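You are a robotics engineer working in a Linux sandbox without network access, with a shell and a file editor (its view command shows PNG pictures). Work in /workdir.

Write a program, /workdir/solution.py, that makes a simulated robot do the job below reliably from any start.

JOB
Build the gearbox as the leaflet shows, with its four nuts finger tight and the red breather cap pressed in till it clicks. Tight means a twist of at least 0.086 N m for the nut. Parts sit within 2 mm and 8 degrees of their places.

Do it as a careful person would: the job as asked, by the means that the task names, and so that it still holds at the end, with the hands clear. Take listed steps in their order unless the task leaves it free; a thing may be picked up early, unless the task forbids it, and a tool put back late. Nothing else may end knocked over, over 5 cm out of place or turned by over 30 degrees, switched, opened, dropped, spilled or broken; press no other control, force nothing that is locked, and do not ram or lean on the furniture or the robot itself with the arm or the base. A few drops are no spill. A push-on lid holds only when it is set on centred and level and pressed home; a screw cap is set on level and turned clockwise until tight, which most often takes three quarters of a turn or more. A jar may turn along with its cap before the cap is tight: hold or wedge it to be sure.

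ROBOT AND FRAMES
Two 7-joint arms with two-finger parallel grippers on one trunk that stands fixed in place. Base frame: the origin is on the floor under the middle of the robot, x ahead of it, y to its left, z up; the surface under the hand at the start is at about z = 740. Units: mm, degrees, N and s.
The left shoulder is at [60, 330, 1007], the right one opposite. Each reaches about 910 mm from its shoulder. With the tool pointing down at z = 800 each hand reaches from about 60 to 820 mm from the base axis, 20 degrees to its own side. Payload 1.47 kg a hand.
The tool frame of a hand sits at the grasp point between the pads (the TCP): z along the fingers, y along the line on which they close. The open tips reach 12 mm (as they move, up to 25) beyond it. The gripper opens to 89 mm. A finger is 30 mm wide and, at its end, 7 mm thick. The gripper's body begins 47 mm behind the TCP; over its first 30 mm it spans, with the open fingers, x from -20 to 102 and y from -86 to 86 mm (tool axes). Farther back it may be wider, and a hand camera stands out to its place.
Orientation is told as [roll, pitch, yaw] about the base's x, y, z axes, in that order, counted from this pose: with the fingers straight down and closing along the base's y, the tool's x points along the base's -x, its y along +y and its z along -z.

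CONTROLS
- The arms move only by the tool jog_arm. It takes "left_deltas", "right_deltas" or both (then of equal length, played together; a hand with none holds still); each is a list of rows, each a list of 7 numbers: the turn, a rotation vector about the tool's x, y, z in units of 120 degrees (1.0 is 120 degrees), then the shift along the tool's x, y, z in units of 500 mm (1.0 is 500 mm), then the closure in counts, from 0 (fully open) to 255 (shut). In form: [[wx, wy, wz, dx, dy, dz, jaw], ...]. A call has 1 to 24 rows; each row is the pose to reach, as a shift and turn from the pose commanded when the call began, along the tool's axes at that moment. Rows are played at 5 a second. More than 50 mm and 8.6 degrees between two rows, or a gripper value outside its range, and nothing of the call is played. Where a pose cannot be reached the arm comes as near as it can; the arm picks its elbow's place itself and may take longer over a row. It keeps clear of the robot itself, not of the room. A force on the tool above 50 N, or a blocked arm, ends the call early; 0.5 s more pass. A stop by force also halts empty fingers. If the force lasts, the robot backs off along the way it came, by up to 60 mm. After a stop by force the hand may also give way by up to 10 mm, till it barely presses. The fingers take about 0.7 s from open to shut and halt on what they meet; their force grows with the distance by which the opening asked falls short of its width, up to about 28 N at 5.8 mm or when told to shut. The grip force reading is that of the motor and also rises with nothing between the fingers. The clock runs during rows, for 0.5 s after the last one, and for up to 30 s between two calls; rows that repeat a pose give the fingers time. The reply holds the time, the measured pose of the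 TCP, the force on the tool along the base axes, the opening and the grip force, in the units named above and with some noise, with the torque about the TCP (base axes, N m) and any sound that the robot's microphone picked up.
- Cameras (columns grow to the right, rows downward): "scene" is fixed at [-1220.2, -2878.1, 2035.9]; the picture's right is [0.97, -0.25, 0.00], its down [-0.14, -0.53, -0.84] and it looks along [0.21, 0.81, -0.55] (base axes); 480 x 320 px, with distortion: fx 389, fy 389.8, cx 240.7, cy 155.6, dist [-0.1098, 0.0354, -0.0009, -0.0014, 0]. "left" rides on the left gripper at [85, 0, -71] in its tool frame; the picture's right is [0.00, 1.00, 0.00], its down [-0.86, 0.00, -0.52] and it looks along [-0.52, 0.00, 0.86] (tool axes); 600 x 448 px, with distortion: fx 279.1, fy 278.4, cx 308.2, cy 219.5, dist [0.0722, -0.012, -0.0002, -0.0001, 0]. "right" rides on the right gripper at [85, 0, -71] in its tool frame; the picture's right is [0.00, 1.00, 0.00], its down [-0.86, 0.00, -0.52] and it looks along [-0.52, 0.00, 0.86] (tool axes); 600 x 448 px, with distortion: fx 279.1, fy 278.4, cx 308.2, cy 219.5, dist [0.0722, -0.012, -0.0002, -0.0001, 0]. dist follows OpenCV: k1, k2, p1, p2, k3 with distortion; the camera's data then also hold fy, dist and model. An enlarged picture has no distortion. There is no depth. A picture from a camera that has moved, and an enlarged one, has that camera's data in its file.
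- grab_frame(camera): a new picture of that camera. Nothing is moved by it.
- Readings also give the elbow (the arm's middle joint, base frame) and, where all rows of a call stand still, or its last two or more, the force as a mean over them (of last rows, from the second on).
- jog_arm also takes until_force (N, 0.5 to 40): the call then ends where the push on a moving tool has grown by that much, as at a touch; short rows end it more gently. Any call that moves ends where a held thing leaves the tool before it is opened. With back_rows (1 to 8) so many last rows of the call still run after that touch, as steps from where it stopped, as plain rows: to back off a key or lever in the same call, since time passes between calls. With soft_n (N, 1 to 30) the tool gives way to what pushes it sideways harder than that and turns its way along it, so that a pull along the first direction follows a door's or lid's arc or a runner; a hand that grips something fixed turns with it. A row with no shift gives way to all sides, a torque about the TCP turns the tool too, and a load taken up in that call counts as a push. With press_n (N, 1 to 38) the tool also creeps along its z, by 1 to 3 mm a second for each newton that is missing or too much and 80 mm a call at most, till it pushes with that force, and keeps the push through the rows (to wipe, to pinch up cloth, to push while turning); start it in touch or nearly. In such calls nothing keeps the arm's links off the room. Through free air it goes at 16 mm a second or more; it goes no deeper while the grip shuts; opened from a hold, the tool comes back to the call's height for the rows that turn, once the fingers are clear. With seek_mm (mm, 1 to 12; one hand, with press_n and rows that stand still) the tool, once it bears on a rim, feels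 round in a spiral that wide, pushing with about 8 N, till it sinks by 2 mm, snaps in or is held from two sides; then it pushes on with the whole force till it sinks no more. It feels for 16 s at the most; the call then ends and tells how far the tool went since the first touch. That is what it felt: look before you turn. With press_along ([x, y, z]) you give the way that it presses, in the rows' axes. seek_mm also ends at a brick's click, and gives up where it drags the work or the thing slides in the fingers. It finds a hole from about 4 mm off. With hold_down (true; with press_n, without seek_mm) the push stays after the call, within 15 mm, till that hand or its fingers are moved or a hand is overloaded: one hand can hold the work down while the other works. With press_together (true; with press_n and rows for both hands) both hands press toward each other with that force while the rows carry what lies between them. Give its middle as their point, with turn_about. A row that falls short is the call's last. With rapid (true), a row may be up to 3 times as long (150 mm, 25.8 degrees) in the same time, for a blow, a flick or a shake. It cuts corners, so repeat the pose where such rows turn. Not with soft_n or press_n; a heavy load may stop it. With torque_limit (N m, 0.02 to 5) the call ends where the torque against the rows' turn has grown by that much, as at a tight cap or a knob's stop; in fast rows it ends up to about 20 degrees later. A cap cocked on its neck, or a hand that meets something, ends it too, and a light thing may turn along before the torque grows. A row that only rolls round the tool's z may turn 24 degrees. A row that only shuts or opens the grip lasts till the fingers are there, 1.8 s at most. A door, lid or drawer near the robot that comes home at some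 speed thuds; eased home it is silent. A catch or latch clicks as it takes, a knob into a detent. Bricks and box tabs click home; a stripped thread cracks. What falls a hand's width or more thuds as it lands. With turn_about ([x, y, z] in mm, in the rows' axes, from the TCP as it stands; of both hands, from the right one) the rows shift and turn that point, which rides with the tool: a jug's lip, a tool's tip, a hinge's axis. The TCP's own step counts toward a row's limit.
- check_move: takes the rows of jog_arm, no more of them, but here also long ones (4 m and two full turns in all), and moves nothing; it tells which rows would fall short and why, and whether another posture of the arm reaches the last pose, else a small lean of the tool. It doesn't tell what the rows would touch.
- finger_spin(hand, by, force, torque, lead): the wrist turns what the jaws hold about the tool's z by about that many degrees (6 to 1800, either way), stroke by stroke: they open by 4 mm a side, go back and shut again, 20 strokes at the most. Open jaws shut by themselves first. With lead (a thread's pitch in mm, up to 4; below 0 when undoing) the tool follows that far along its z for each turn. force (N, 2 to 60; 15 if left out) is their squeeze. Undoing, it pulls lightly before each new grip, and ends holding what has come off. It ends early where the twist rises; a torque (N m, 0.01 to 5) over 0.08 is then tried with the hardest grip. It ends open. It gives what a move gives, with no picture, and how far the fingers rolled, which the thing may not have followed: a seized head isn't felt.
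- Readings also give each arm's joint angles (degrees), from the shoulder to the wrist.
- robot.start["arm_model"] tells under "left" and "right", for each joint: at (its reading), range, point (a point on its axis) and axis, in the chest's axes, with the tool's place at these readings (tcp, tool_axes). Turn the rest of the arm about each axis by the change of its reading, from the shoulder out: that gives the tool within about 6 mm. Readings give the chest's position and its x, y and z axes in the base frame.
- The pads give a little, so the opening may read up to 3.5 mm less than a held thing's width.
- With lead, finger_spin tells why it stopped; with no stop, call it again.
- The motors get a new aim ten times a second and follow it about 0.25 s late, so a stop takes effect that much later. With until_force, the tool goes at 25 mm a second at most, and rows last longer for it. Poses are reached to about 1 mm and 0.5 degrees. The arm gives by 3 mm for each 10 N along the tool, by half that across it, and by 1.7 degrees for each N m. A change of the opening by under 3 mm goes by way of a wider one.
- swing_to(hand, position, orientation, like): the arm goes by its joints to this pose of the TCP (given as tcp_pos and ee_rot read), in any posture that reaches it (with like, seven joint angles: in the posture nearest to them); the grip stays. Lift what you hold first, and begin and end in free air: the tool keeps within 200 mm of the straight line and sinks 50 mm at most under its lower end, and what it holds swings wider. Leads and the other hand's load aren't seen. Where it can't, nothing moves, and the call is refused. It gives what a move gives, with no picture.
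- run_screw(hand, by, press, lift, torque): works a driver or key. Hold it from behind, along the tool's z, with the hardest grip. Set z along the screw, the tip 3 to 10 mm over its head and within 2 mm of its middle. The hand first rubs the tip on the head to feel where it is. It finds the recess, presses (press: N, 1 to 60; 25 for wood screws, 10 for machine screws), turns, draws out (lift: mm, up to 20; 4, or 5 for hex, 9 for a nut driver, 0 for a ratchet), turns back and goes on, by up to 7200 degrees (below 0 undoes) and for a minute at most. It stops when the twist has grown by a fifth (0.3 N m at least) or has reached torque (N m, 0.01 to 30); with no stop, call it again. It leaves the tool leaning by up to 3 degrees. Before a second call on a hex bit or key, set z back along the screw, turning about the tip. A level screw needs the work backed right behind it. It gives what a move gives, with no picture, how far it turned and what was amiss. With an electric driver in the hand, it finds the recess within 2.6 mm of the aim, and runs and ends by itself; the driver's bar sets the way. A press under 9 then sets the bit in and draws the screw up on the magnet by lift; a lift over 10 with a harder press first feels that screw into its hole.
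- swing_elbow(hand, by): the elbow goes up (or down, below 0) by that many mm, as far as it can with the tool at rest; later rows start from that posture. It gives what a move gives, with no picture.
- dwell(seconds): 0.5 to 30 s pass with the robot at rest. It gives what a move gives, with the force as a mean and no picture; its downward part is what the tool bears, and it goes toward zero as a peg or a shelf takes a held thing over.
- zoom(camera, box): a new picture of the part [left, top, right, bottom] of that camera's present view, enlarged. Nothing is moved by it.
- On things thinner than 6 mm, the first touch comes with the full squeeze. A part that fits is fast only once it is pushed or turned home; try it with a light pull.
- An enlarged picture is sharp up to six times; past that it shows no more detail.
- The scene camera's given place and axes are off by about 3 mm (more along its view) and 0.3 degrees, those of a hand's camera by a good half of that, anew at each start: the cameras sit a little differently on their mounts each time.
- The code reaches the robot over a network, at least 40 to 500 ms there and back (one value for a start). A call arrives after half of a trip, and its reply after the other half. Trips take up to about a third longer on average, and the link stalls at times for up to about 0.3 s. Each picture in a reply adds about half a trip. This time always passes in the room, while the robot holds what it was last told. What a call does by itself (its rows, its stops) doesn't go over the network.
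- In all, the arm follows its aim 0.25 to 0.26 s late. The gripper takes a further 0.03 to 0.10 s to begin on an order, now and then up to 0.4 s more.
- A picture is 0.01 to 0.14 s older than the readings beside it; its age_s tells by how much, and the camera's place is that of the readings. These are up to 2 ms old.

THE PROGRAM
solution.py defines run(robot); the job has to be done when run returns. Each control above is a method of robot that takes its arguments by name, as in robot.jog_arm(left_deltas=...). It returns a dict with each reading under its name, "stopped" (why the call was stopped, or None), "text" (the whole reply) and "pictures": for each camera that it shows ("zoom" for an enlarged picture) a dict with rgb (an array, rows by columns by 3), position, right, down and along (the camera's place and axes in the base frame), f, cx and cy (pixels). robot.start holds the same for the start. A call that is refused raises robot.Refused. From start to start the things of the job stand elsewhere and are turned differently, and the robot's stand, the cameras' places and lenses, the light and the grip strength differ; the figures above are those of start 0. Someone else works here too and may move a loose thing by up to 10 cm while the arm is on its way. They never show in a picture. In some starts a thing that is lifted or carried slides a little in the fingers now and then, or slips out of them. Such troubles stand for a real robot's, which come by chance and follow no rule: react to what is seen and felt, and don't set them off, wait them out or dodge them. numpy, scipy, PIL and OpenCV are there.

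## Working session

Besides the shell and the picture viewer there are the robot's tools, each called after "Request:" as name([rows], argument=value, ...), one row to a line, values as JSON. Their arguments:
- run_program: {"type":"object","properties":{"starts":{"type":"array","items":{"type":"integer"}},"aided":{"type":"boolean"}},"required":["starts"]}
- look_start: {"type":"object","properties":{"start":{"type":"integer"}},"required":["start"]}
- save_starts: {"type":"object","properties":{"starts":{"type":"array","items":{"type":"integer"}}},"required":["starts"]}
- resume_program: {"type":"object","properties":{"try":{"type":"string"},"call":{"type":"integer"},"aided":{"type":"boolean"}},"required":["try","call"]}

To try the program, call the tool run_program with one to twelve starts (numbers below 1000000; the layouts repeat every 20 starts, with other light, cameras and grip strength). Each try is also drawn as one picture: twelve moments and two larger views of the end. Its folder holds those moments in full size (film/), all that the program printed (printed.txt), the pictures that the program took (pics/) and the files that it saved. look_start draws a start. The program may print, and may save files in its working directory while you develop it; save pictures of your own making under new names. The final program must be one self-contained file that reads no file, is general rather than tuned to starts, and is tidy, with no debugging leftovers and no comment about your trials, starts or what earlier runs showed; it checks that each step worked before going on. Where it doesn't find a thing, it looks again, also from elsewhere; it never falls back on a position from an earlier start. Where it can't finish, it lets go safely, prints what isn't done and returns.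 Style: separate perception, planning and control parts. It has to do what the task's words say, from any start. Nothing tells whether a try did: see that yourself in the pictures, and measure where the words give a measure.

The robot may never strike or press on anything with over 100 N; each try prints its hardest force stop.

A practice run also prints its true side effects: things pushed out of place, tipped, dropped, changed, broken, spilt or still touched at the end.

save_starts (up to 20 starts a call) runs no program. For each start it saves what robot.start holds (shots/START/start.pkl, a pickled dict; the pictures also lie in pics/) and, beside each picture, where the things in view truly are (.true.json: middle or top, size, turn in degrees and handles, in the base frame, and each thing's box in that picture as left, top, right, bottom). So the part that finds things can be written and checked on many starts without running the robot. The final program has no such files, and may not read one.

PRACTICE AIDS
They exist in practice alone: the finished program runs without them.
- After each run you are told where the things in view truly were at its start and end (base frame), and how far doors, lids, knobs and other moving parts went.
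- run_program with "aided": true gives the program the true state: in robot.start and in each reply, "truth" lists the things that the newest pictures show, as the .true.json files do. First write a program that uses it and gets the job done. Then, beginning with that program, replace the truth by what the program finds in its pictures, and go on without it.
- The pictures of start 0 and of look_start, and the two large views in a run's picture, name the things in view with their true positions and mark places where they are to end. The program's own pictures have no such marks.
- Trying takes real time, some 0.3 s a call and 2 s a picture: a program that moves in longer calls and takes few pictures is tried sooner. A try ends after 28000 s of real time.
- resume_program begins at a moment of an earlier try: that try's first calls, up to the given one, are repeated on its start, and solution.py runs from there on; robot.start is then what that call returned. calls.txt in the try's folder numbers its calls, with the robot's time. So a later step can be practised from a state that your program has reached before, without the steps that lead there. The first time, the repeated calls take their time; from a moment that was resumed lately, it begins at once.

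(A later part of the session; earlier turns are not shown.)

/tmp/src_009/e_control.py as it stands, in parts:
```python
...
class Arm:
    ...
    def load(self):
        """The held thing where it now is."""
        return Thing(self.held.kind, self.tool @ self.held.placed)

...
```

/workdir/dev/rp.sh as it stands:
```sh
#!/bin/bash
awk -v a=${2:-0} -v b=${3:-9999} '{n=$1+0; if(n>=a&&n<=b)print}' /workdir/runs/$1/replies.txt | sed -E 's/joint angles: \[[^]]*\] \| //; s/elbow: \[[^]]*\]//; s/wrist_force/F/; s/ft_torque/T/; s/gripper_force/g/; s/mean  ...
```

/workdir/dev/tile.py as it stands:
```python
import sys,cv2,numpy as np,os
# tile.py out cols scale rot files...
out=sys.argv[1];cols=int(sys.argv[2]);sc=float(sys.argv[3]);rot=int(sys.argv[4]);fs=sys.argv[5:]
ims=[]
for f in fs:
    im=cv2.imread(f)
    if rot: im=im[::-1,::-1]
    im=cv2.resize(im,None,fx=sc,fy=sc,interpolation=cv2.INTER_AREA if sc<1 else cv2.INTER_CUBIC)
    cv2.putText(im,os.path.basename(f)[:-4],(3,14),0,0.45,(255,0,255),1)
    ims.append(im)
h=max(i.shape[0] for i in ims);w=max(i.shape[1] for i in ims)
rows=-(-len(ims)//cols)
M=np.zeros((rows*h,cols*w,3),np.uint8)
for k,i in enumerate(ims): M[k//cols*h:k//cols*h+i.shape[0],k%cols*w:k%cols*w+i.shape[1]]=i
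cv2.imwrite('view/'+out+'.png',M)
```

```bash
cd /workdir && grep -v "move left" runs/011_start1/log.txt | cut -d']' -f2- | cut -c1-200; python3 - <<'EOF'
import pickle,re,collections
w=pickle.load(open('runs/011_start1/why.pkl','rb'))
for k in list(w)[:3]: print(k,w[k][:420])
EOF
python3 dev/tile.py out 4 0.6 0 runs/011_start1/pics/*zoom*.png
```

```text
 pitch 70 [60, 80, 100, 120, 140, 160, 180, 200, 220, 240, 260, 280, 300]
 (300, 0)     .+ .+ .+ .+ .+ .+ .+ .+ .+ .+ .+ .- .- 
 (400, 0)     .+ .+ .+ .+ .+ .+ .+ .+ .+ .+ .+ .- .- 
 (520, 0)     X- .+ .+ .+ .+ .+ .+ .+ .+ .+ .+ .- X- 
 (620, 0)     X- X- .+ .+ .+ .+ .+ .+ .+ .+ .+ X- X- 
 (300, 250)   .+ .+ .+ .+ X+ X+ X+ X+ X+ X+ .+ .- .- 
 (400, 330)   .+ .+ .+ .+ .+ .+ X+ X+ .+ .+ .+ .- .- 
 (550, 330)   .+ .+ .+ .+ .+ .+ .+ .+ .+ .+ .+ .- X- 
 (700, 330)   X- X- .+ .+ .+ .+ .+ .+ .+ .+ .+ X- X- 
 (300, -150)  .- .+ .+ .+ .+ .+ .+ .+ .+ .+ X+ X- X- 
 (450, -200)  X- X- .+ .+ .+ .+ X+ .+ .+ .+ .+ X- X- 
 (250, 120)   .+ .+ .+ .+ X+ X+ X+ X+ X+ .+ .+ .- .- 
 pitch -30 [0, 30, 60, 90, 120, 150, 180, 210, 240, 270, 300]
 (300, 0)     .+ .+ .+ .+ .+ .+ .+ .+ .+ .+ .- 
 (400, 0)     .+ .+ .+ .+ .+ .+ .+ .+ .+ .+ .- 
 (520, 0)     .+ .+ .+ .+ .+ .+ .- .+ .+ .+ .- 
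 (620, 0)     .+ .+ .+ .+ X- X- X- X- X- .+ .- 
 (300, 250)   X+ X+ .+ .+ .+ .+ .+ .+ .+ .+ .- 
 (400, 330)   .+ .+ .+ .+ .+ .+ .+ .+ .+ .+ X- 
 (550, 330)   .+ .+ .+ .+ .+ .+ .+ .+ .+ .+ X- 
 (700, 330)   .+ .+ .+ .+ .- X- X- X- .- .+ X- 
 (300, -150)  .+ .+ .+ .+ .+ .+ .+ .+ .+ .+ .- 
 (450, -200)  .+ .+ .+ .+ X- X- X- X- X- .+ .- 
 (250, 120)   X+ .+ .+ .+ .+ .+ .+ .+ .+ .+ .- 
 EXEC (420, 0) 180 [419.8  -0.3 900.3   0.4  69.9 137.7] [ -36.4  -27.7   84.2  151.9  171.3   39.3 -145.8] [ -14.9  210.8 1269. ] [-0.2  0.5  0.6]
 BACK [-23.9  12.6  70.6 114.  -13.4  62.5 -37.5]
 EXEC (420, 0) 130 [420.5   0.4 899.3   0.4  69.9  87.9] [  -9.    10.    29.7  138.5   91.    59.4 -144.9] [ 159.5  319.2 1288.8] [-0.5 -0.1  1.1]
 BACK [  2.5   6.   41.2 114.5  -4.4  61.  -44.4]
 EXEC (420, 0) 225 [420.7  -0.4 900.2   0.3  70.1 182.6] [  31.9    7.3   32.1  141.8 -101.1   63.9  145.7] [ 114.9  263.  1291.8] [ 0.6 -0.5  0.4]
 BACK [ 80.5   5.7 -39.3 114.7   4.1  61.  -50.7]
 EXEC (320, 0) 170 [320.5  -0.6 900.    0.7  70.  118.7] [   5.2  -23.3   45.7  165.9  154.6   45.9 -150. ] [ -26.5  299.  1288.3] [-0.2 -0.1  0.6]
 BACK [ -5.  -14.6  53.5 128.7  13.4  60.7 -49.2]
(70, (520, 0), 60) left hand would fall short: row 3, 4 (row 3: the arm is stretched; short by 4.0 mm and 2.0 degrees; no clear posture reaches the last pose from here; it does with the tool turned by [1.0, -11.0, 10.0] degrees about the base axes)
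(70, (520, 0), 300) left hand would fall short: row 5 (row 5: the arm is stretched; short by 106.0 mm and 1.0 degrees; no clear posture reaches the last pose from here; it does with the tool turned by [-11.0, -3.0, -10.0] degrees about the base axes)
(70, (620, 0), 60) left hand would fall short: row 3, 4 (row 3: the arm is stretched; short by 44.0 mm and 15.0 degrees; no clear posture reaches the last pose from here)
```

View /workdir/view/out.png

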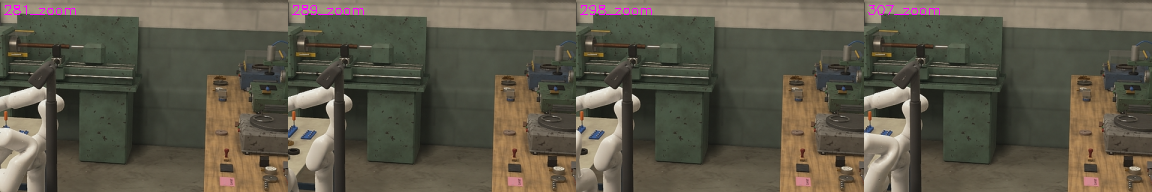

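```bash
cd /workdir; grep -E "tighten|stopped" runs/009_start35/log.txt | sed -E 's/stopped in.*//' | cut -c1-170; grep -h -E "stroke.*stopped" runs/009_start*/log.txt | awk '{printf "%s+%s ",$4,$5}'; echo; for s in 20 31; do grep -E "tighten" runs/009_start$s/log.txt | awk '{printf "%s:%s/%s ",$4,$(NF-1),$NF}'; echo; done; dev/rp.sh 009_start35 284 285 200; dev/rp.sh 009_start28 399 399
```

```text
[441 975s] stroke 2160.0 11.39 [ 0.5   0.05  0.03  0.01 -0.35 -0.12] [0.6 0.4 0.2] -0.06 12.8 
[442 976s]    tighten 15.39 [ 0.53  0.31 -0.06  0.11 -0.35  0.58] [ 1.5  0.3 -0.9] [ 0.01 -0.09  0.11] 0.12 12.8
[443 977s]    tighten 19.39 [ 0.45  0.22  0.15  0.21 -0.35  0.58] [ 1.  -0.7  0.5] [ 0.02 -0.03  0.17] 0.18 12.8
[495 1112s] stroke 2160.0 10.17 [-1.1   0.21  0.23 -0.02 -0.02 -0.08] [-0.7  0.1 -0.5] -0.09 13.4 
[496 1113s]    tighten 14.17 [-1.21 -0.11  0.24 -0.02  0.08  0.02] [ 0.9 -0.6 -0.3] [ 0.04 -0.01  0.11] 0.1 13.4
[497 1114s]    tighten 18.17 [-1.31 -0.07  0.06 -0.02  0.08  0.42] [ 0.9  0.1 -0.1] [-0.02 -0.03  0.17] 0.16 13.6
[498 1115s]    tighten 22.17 [-1.31  0.3   0.07  0.08  0.08  0.42] [ 0.7  0.4 -0.5] [-0.03 -0.05  0.17] 0.16 13.9
[499 1116s]    tighten 26.17 [-1.2   0.    0.29  0.18  0.08  0.32] [ 0.1 -1.2 -0.1] [-0.05 -0.01  0.12] 0.12 13.9
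[500 1117s]    tighten 30.17 [-1.38  0.44  0.4   0.18  0.08  0.22] [ 1.2 -0.1 -0.4] [-0.02 -0.03  0.1 ] 0.09 14.7
[501 1118s]    tighten 34.17 [-1.25  0.61  0.31  0.18 -0.02  0.12] [ 0.3 -0.2 -0.4] [ 0.02 -0.02  0.07] 0.07 14.8
[502 1120s]    tighten 38.17 [-1.31  0.52  0.33  0.18 -0.02  0.02] [ 0.8 -0.1 -0.4] [0.01 0.   0.1 ] 0.09 14.8
[503 1121s]    tighten 42.17 [-1.16  0.45  0.24  0.18 -0.02  0.22] [-0.6  0.3 -0.1] [-0.06 -0.1   0.08] 0.08 14.8
[504 1122s]    tighten 46.17 [-1.08  0.42  0.26  0.18 -0.02 -0.08] [ 0.8 -0.2  0.2] [0.03 0.01 0.06] 0.05 14.8
[505 1123s]    tighten 50.17 [-1.09  0.31  0.37  0.28 -0.02  0.22] [ 0.1 -0.4  0.7] [-0.06 -0.06  0.03] 0.03 14.8
[506 1124s]    tighten 54.17 [-1.08  0.24  0.38  0.18 -0.02  0.02] [ 0.7  0.2 -0.1] [0.07 0.01 0.01] 0.01 14.8
[507 1125s]    tighten 58.17 [-1.54  0.18  0.4   0.18 -0.02 -0.08] [1.2 0.4 0. ] [-0.04 -0.04 -0.05] -0.05 14.6
2160.0+12.61 2160.0+9.36 2280.0+13.83 2160.0+13.15 2160.0+15.05 2160.0+11.8 2160.0+12.07 2160.0+12.07 2160.0+9.49 2160.0+8.81 2160.0+11.8 2160.0+11.25 2160.0+11.39 2160.0+10.17 
16.61:0.12/13.1 20.61:0.17/13.1 24.61:0.23/13.1 13.36:0.11/13.3 17.36:0.15/13.3 21.36:0.23/13.3 17.83:0.14/13.0 21.83:0.14/13.0 25.83:0.19/13.5 17.15:0.18/13.2 
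13.49:0.13/13.0 17.49:0.13/13.0 21.49:0.11/13.0 25.49:0.15/13.7 29.49:0.13/13.9 33.49:0.12/14.6 37.49:0.21/14.6 12.81:0.1/13.4 16.81:0.15/13.4 20.81:0.17/13.4 24.81:0.23/13.6 15.8:0.04/13.2 19.8:0.15/13.2 23.8:0.18/13.2 15.25:0.1/13.0 19.25:0.23/13.0 
284 jog_arm {'left': (1, 255)} clock: 625.0 p: [678.4, 275.3, 803.4] r: [0.0, -0.1, -97.2] F: [-0.6, -0.1, 2.8] mF: [-0.34, -0.08, 0.11] T: [0.04, 0.23, 0.06] width: 38.1 g: 21.5  left joints allow a 
285 jog_arm {'left': (10, 255)} clock: 627.7 p: [678.5, 274.4, 916.2] r: [0.0, -0.1, -97.2] F: [0.2, -0.1, -4.0] mF: [-0.13, -0.02, -4.35] T: [-0.04, -0.04, -0.01] width: 38.1 g: 21.8  left joints all
399 jog_arm {'left': (15, 255), 'rapid': True, 'torque_limit': 0.1} clock: 890.9 p: [467.8, -126.1, 833.9] r: [-0.2, -0.2, 95.2] F: [2.0, 0.9, -0.2] T: [0.0, -0.05, -0.11] width: 13.2 g: 27.6  left joints allow a turn about the tool's z of: [170.0, -240.0] stopped in row 4 (left hand): the torque grew by the amount asked; the commanded pose is now the measured one
```

```bash
cd /workdir && wc -l src/*.py && cat src/a_geometry.py src/b_parts.py
```

```text
  115 src/a_geometry.py
  298 src/b_parts.py
  669 src/c_perception.py
  264 src/d_planning.py
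  213 src/e_control.py
  277 src/f_job.py
 1836 total
"""Builds the two-stage gearbox of the leaflet with two arms and their hand cameras.

The file has five parts: geometry, perception, planning, control and the job itself.
Lengths are in mm, angles in degrees and forces in N. A frame is a 4 x 4 matrix; a hand
pose is the vector [x, y, z, roll, pitch, yaw] with a yaw that is not wrapped.
"""
from dataclasses import dataclass
from functools import lru_cache
from itertools import product
from operator import itemgetter

import cv2
import numpy as np
from scipy.optimize import least_squares
from scipy.spatial.transform import Rotation


# ======================================================================================
# Geometry
# ======================================================================================

UP = np.array([0.0, 0.0, 1.0])


def frame(position=(0, 0, 0), yaw=0.0, pitch=0.0, roll=0.0):
    result = np.eye(4)
    result[:3, :3] = Rotation.from_euler("xyz", [roll, pitch, yaw], degrees=True).as_matrix()
    result[:3, 3] = position
    return result


def nudge(change):
    """The frame of a change (a shift and a rotation vector), or the frames of many."""
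    change = np.asarray(change, float)
    rows = change.reshape(-1, 6)
    result = np.zeros((len(rows), 4, 4))
    result[:, :3, :3] = Rotation.from_rotvec(rows[:, 3:], degrees=True).as_matrix()
    result[:, :3, 3], result[:, 3, 3] = rows[:, :3], 1
    return result.reshape(*change.shape[:-1], 4, 4)


def change_between(first, second):
    """The shift and rotation vector, in the first frame's axes, that lead to the second."""
    step = np.linalg.inv(first) @ second
    return np.r_[step[:3, 3], Rotation.from_matrix(step[:3, :3]).as_rotvec(degrees=True)]


def apply(placed, points):
    return np.asarray(points, float) @ placed[:3, :3].T + placed[:3, 3]


def raised(placed, by):
    return frame((0, 0, by)) @ placed


def heading(placed):
    return float(np.degrees(np.arctan2(placed[1, 0], placed[0, 0])))


def lean(placed):
    return float(np.degrees(np.arccos(np.clip(placed[2, 2], -1, 1))))


def apart(first, second):
    """The level distance between two frames."""
    return float(np.linalg.norm(first[:2, 3] - second[:2, 3]))


def wrap(angle, period=360.0):
    return (angle + period / 2) % period - period / 2


def unit(vectors):
    return vectors / np.maximum(np.linalg.norm(vectors, axis=-1, keepdims=True), 1e-9)


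def spokes(angles):
    radians = np.radians(np.asarray(angles, float))
    return np.stack([np.cos(radians), np.sin(radians), np.zeros_like(radians)], axis=-1)


FINGERS_DOWN = np.diag([-1.0, 1.0, -1.0, 1.0])
CAMERA_MOUNT = frame((85.1, 0, -71.3), pitch=-31.1) @ frame(yaw=90)
FULL_OPENING = 89.0
SIDE_SIGN = {"left": 1.0, "right": -1.0}


def tool_frame(pose):
    return frame(pose[:3], pose[5], pose[4], pose[3]) @ FINGERS_DOWN


def tool_pose(tool, near_yaw):
    """The hand pose of a tool frame, with its yaw on the branch next to near_yaw."""
    roll, pitch, yaw = Rotation.from_matrix((tool @ FINGERS_DOWN)[:3, :3]).as_euler(
        "xyz", degrees=True)
    return np.r_[tool[:3, 3], roll, pitch, near_yaw + wrap(yaw - near_yaw)]


def above(pose, by):
    return pose + np.array([0, 0, by, 0, 0, 0.0])


def tip_reach(opening):
    """How far the fingertips stand beyond the TCP; they swing on 55 mm links."""
    return float(np.sqrt(55.0 ** 2 - (opening / 2 - 9.0) ** 2) - 29.85)


def shoulder(side):
    return np.array([60.0, 330.0 * SIDE_SIGN[side], 1007.0])


def bearing_from_shoulder(side, position):
    offset = np.asarray(position)[:2] - shoulder(side)[:2]
    return float(np.degrees(np.arctan2(offset[1], offset[0])))


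@dataclass
class Solid:
    """A box with rounded upright corners about the origin of a frame; also serves as cylinder."""
    placed: np.ndarray
    half: np.ndarray
    rounding: float = 0.0

    def moved(self, by):
        return Solid(by @ self.placed, self.half, self.rounding)

    def distance(self, points):
        beyond = np.abs((points - self.placed[:3, 3]) @ self.placed[:3, :3]) - self.half
        x, y, z = beyond[..., 0] + self.rounding, beyond[..., 1] + self.rounding, beyond[..., 2]
        level = (np.hypot(np.maximum(x, 0), np.maximum(y, 0))
                 + np.minimum(np.maximum(x, y), 0) - self.rounding)
        return (np.hypot(np.maximum(level, 0), np.maximum(z, 0))
                + np.minimum(np.maximum(level, z), 0))

    def hull(self, margin):
        around = spokes(np.arange(15, 360, 30))
        rim = np.sign(around) * (self.half - self.rounding) + around * (self.rounding + margin)
        return apply(self.placed, np.vstack([rim - UP * self.half, rim + UP * self.half]))

    def skin(self, spacing):
        """Points all over the surface of the box round this solid."""
        ticks = [np.linspace(-1, 1, int(np.ceil(2 * half / spacing)) + 1) for half in self.half]
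        grid = np.stack(np.meshgrid(*ticks), -1).reshape(-1, 3)
        return apply(self.placed, grid[np.abs(grid).max(axis=1) == 1] * self.half)


def box(half_x, half_y, bottom, top, centre=(0, 0), rounding=0.0):
    return Solid(frame((*centre, (bottom + top) / 2)),
                 np.array([half_x, half_y, (top - bottom) / 2]), rounding)


def cylinder(radius, bottom, top, centre=(0, 0)):
    return box(radius, radius, bottom, top, centre, radius)


# An edge is a row of six numbers: a point and the direction in which the edge runs there.

def circle(radius, height, centre=(0, 0), count=48):
    outward = spokes(np.arange(count) * 360 / count)
    return np.hstack([outward * radius + [*centre, height], np.cross(UP, outward)])


def line(start, end, count):
    start, end = np.asarray(start, float), np.asarray(end, float)
    points = start + np.outer(np.arange(1, count + 1) / (count + 1), end - start)
    return np.hstack([points, np.tile(unit(end - start), (count, 1))])


def polygon(corners, count):
    return np.vstack([line(a, b, count) for a, b in zip(corners, np.roll(corners, -1, axis=0))])


def rectangle(half_x, half_y, height, centre=(0, 0), count=16):
    signs = np.array([[1, 1, 0], [-1, 1, 0], [-1, -1, 0], [1, -1, 0]])
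    return polygon(signs * [half_x, half_y, 0] + [*centre, height], count)


def hexagon(radius, height, count=8):
    return polygon(spokes(np.arange(0, 360, 60)) * radius + UP * height, count)


def ribs(number, radius, bottom, top, count):
    return np.vstack([line(corner + UP * bottom, corner + UP * top, count)
                      for corner in spokes(np.arange(number) * 360 / number) * radius])


def teeth(number, root, tip, height, phase):
    knee = tip - 1.9
    tooth = np.vstack([line((a, side * wide, height), (b, side * narrow, height), 1)
                       for side in (-1, 1)
                       for a, wide, b, narrow in ((root, 1.1, knee, 1.1), (knee, 1.1, tip, 0.4))])
    gap = moved_edges(circle(root, height, count=1), frame(yaw=180 / number))
    return np.vstack([moved_edges(np.vstack([tooth, gap]), frame(yaw=(k + phase) * 360 / number))
                      for k in range(number)])


def moved_edges(edges, by):
    return np.hstack([apply(by, edges[:, :3]), edges[:, 3:] @ by[:3, :3].T])


@dataclass(eq=False)
class Kind:
    """What a sort of thing looks like and how it is held, about the middle of its foot."""
    name: str
    edges: list
    solids: list
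    level: float                # the height of its most telling edges
    period: float = 0.0         # the turn after which it fits again; 0 where it is round
    look_period: float = 0.0    # the turn after which it looks the same again
    flanks: tuple = ()          # radius, bottom and top of the cylinders whose outline shows
    bores: tuple = ()           # the radii of the rings that stand out on both of its faces
    colour: str = None          # None for bare steel
    reversible: bool = False    # whether it is the same upside down
    grip_width: float = 0.0
    grip_height: float = 0.0    # where the fingertips end
    handles: tuple = ()         # width, bottom and top of the stretches that can be pinched
    righting: float = 0.0       # the lean from which it surely settles onto its foot

    @property
    def height(self):
        return max(solid.placed[2, 3] + solid.half[2] for solid in self.solids)

    @property
    def radius(self):
        return max(max(solid.half[:2]) for solid in self.solids)

    @property
    def extent(self):
        """How far it reaches from its middle."""
        return float(np.hypot(self.radius, self.height / 2))


# The case and the cover have their y axis along the shafts, toward the yellow mark.
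BENCH_HEIGHT = 740.0
SEATS = ((0.0, 48.0), (0.0, 6.0), (0.0, -36.0))
STUDS = ((-33.0, -68.0), (33.0, 68.0), (33.0, -68.0), (-33.0, 68.0))
BREATHER_HOLE = (31.0, -15.0)
CASE_FLOOR, CASE_RINGS, CASE_RIM, STUD_TOP = 6.7, 11.0, 26.0, 75.0
COVER_PLATE, COVER_SEAT, COVER_RINGS = 37.8, 38.3, 47.1
SHAFT_COLLAR, HEXAGON_TOP, SHAFT_SHOULDER = 8.0, 49.5, 55.2
TOOTH_HEIGHT, GEAR_HEIGHT = 12.0, 20.5
THREAD_PITCH, THREAD_START = 1.25, 71.8
CAP_STEM = 7.0


def seat_rings(height):
    return [circle(radius, height, seat) for seat in SEATS for radius in (16.25, 18.65)]


def shaft(name, length, collar_top, edges, solids=(), flanks=(), **others):
    """A shaft with a journal at either end, and with what is special about it."""
    rims = ((3.3, 0), (4.7, 1.5), (8.3, SHAFT_COLLAR), (8.3, collar_top), (5.7, SHAFT_SHOULDER),
            (4.7, length - 1.5), (3.3, length))
    return Kind(
        name, [circle(radius, height, count=int(6 * radius)) for radius, height in rims] + edges,
        [cylinder(3.3, 0, length), cylinder(4.7, 1.5, length - 1.5), *solids,
         cylinder(8.3, SHAFT_COLLAR, collar_top), cylinder(5.8, collar_top, SHAFT_SHOULDER)],
        flanks=((4.7, 1.5, length - 1.5), (8.3, SHAFT_COLLAR, collar_top), *flanks),
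        grip_width=11.8, grip_height=34.0, handles=((11.8, 32.0, SHAFT_SHOULDER),), **others)


def hexagon_shaft(name, length, collar_top):
    return shaft(name, length, collar_top,
                 [hexagon(6.8, collar_top, 6), hexagon(6.8, HEXAGON_TOP, 6),
                  ribs(6, 6.8, collar_top, HEXAGON_TOP, 14)],
                 level=HEXAGON_TOP, period=60, look_period=60)


def gear(name, colour, number, root, tip, phase):
    return Kind(
        name,
        [hexagon(7.7, GEAR_HEIGHT, 12), hexagon(7.7, 0, 12), circle(11.0, GEAR_HEIGHT),
         teeth(number, root, tip, TOOTH_HEIGHT, phase), teeth(number, root, tip, 0, phase)],
        [cylinder(tip, 0, TOOTH_HEIGHT), cylinder(11.0, TOOTH_HEIGHT - 1, GEAR_HEIGHT)],
        level=GEAR_HEIGHT, period=60, look_period=180, bores=(7.0,), colour=colour,
        grip_width=22.0, grip_height=13.5, righting=35,
        handles=((22.0, TOOTH_HEIGHT, GEAR_HEIGHT), (2 * tip, 0, TOOTH_HEIGHT)))


BEARING = Kind(
    "ball bearing",
    [circle(radius, face) for radius in (5.75, 7.05, 8.45, 11.6, 13.0, 14.2) for face in (0, 9.0)],
    [cylinder(15.0, 0, 9.0)], level=9.0, bores=(7.8, 12.2), colour="blue", reversible=True,
    grip_width=30.0, grip_height=3.0, handles=((30.0, 0.5, 8.5),), righting=45)
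PINION_SHAFT = shaft(
    "pinion shaft", 85.0, 10.0, [teeth(14, 11.3, 15.6, face, 0) for face in (10.0, 22.0)],
    [cylinder(15.6, 10.0, 22.0)], [(5.8, 22.0, SHAFT_SHOULDER)], level=22.0, look_period=360 / 14)
SHORT_SHAFT = hexagon_shaft("short shaft", 69.0, 10.0)
LONG_SHAFT = hexagon_shaft("long shaft", 85.0, 30.5)
LARGE_GEAR = gear("large gear", "yellow", 28, 25.4, 29.8, 0.5)
SMALL_GEAR = gear("small gear", "black", 14, 11.3, 15.6, 0)
TEETH = {PINION_SHAFT: (14, 0.0), SMALL_GEAR: (14, 0.0), LARGE_GEAR: (28, 0.5)}  # number, phase
NUT = Kind(
    "nut", [hexagon(7.45, 11.5), hexagon(7.45, 0.5), ribs(6, 7.45, 0.5, 11.5, 6),
            circle(4.3, 11.7, count=36), circle(4.3, 0.3, count=36)],
    [cylinder(6.5, 0, 12.0)], level=11.5, period=60, look_period=60, bores=(4.0,), reversible=True,
    grip_width=13.0, grip_height=4.0, handles=((14.0, 0.5, 11.5),), righting=30)
CAP = Kind(
    "breather cap", [circle(6.5, 22.0), circle(8.0, 20.5), circle(8.0, CAP_STEM),
                     circle(3.2, 0, count=20), circle(4.3, 1.2, count=24)],
    [cylinder(8.0, CAP_STEM, 20.5), cylinder(6.5, 20.0, 22.0), cylinder(4.3, 0.3, 8.0)],
    level=22.0, flanks=((8.0, CAP_STEM, 20.5), (4.3, 1.2, CAP_STEM)), colour="red",
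    grip_width=16.0, grip_height=12.0, handles=((16.0, CAP_STEM, 20.5),), righting=6)
COVER = Kind(
    "cover",
    seat_rings(COVER_RINGS) + [rectangle(20.3, 3.4, COVER_PLATE, (0, 73.9), 10)]
    + [circle(5.0, COVER_PLATE, hole, 20) for hole in (*STUDS, BREATHER_HOLE)],
    [box(45, 80, 0, COVER_PLATE, rounding=8)]
    + [cylinder(18.65, COVER_PLATE, COVER_RINGS, seat) for seat in SEATS],
    level=COVER_RINGS, period=360, look_period=360, grip_width=37.3, grip_height=39.5)
BOSS = Kind("boss of the cover", [], [cylinder(18.65, 0, 4)], level=4, bores=(16.25,),
            reversible=True, grip_width=60.0)
CASE = Kind(
    "gear case", seat_rings(CASE_RINGS) + [rectangle(30.2, 3.0, CASE_FLOOR, (0, 89.2), 8)]
    + [circle(2.8, STUD_TOP, stud, 16) for stud in STUDS]
    + [polygon([(x, y, CASE_RIM - 0.4) for x, y in (
        (41, 50), (13, 75), (-13, 75), (-41, 50), (-41, -50), (-13, -75), (13, -75), (41, -50))], 10)],
    [box(55, 95, 0, CASE_FLOOR, rounding=8)]
    + [box(2.2, 80, 0, CASE_RIM, (x, 0)) for x in (-42.8, 42.8)]
    + [box(45, 2.2, 0, CASE_RIM, (0, y)) for y in (-77.8, 77.8)]
    + [box(15, 7, 0, CASE_RIM).moved(frame((31.7 * x, 67.7 * y, 0), -41.8 * x * y))
       for x, y in np.sign(STUDS)]
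    + [cylinder(3.8, 0, STUD_TOP, stud) for stud in STUDS],
    level=CASE_RINGS, look_period=360)
BLOCK = Kind(
    "shaft block",
    [rectangle(25, 105, 13.0, count=30)] + [circle(5.5, 13.0, (0, y), 20) for y in (-27.5, 27.5)],
    [box(25, 105, 0, 13.0)], level=13.0, look_period=180)
BLOCK_SOCKETS = ((0.0, -82.5, 5.0), (0.0, 82.5, 5.0))
LEAFLET = Kind(
    "leaflet", [line((0, -212, 0), (0, 212, 0), 200)],
    [box(3, 215, 0, 310, (3, 0)).moved(frame(pitch=30)), box(40, 215, 0, 200, (155, 0)),
     box(70, 215, 0, 95, (125, 0))], level=0.0)
BACK_OF_BENCH = Kind("back of the bench", [], [box(40, 650, 0, 200, (405, 0))], level=0.0)


@dataclass(eq=False)
class Slot:
    """A place in the gearbox: its point in the case, and heights of the part's foot."""
    name: str
    kind: Kind
    point: tuple
    home: float
    entry: float                # where the part first meets the gearbox on its way down
    ring: float = None          # the top of a bearing's seat
    shaft: "Slot" = None        # the shaft that a gear goes onto
    mate: "Slot" = None         # the gear that it meshes with


def leaflet_steps():
    """The slots of the gearbox in the order in which the leaflet fills them."""
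    names, shafts = ("input", "middle", "output"), (PINION_SHAFT, SHORT_SHAFT, LONG_SHAFT)
    tops = [CASE_FLOOR + shaft.height for shaft in shafts]
    pinion, short, long = (Slot(kind.name, kind, seat, CASE_FLOOR, CASE_FLOOR + BEARING.height)
                           for kind, seat in zip(shafts, SEATS))
    low, high, plate = CASE_FLOOR + 10, CASE_FLOOR + 10 + GEAR_HEIGHT, CASE_RIM + COVER_PLATE
    small = Slot("small gear", SMALL_GEAR, SEATS[1], high, tops[1], shaft=short)
    return [
        *(Slot(f"lower {name} bearing", BEARING, seat, CASE_FLOOR, CASE_RINGS, CASE_RINGS)
          for name, seat in zip(names, SEATS)),
        pinion, short, long,
        Slot("middle large gear", LARGE_GEAR, SEATS[1], low, tops[1], shaft=short, mate=pinion),
        small,
        Slot("output large gear", LARGE_GEAR, SEATS[2], high, tops[2], shaft=long, mate=small),
        Slot("cover", COVER, (0, 0), CASE_RIM, STUD_TOP),
        *(Slot(f"upper {name} bearing", BEARING, seat, CASE_RIM + COVER_SEAT, top,
               CASE_RIM + COVER_RINGS) for name, seat, top in zip(names, SEATS, tops)),
        *(Slot(f"nut {k + 1}", NUT, stud, plate, STUD_TOP) for k, stud in enumerate(STUDS)),
        Slot("breather cap", CAP, BREATHER_HOLE, plate - CAP_STEM, plate)]


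@dataclass(eq=False)
class Thing:
    kind: Kind
    placed: np.ndarray

    @property
    def position(self):
        return self.placed[:3, 3]

    @property
    def middle(self):
        return apply(self.placed, UP * self.kind.height / 2)

    @property
    def solids(self):
        return [solid.moved(self.placed) for solid in self.kind.solids]


def solids_of(things):
    return [solid for thing in things for solid in thing.solids]


def room_at(points, solids):
    """How far points are from the bench top and from the nearest of the solids."""
    return np.min([points[:, 2] - BENCH_HEIGHT] + [solid.distance(points) for solid in solids], 0)


def finger_solids(opening):
    """The pads, their backings and their links, in the tool frame."""
    tip, gap = tip_reach(opening), opening / 2
    return [solid for side in (-1, 1) for solid in (
        box(15, 3.5, tip - 39, tip, (0, side * (gap + 3.5))),
        box(9, 3.5, tip - 39, tip - 8, (0, side * (gap + 10.5))),
        box(14, 15, tip - 62, tip - 37, (0, side * (gap + 17))))]


def body_solids(opening):
    """The knuckles, the gripper's body, its camera and the wrist, in the tool frame."""
    return [
        box(14, opening / 2 + 42, -85, -44), box(26, 44, -80, -46), box(42, 52, -230, -77),
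        box(58, 18, -120, -75), box(18, 18, -100, -53, (86, 0)), box(20, 8, -120, -75, (55, 0))]
```

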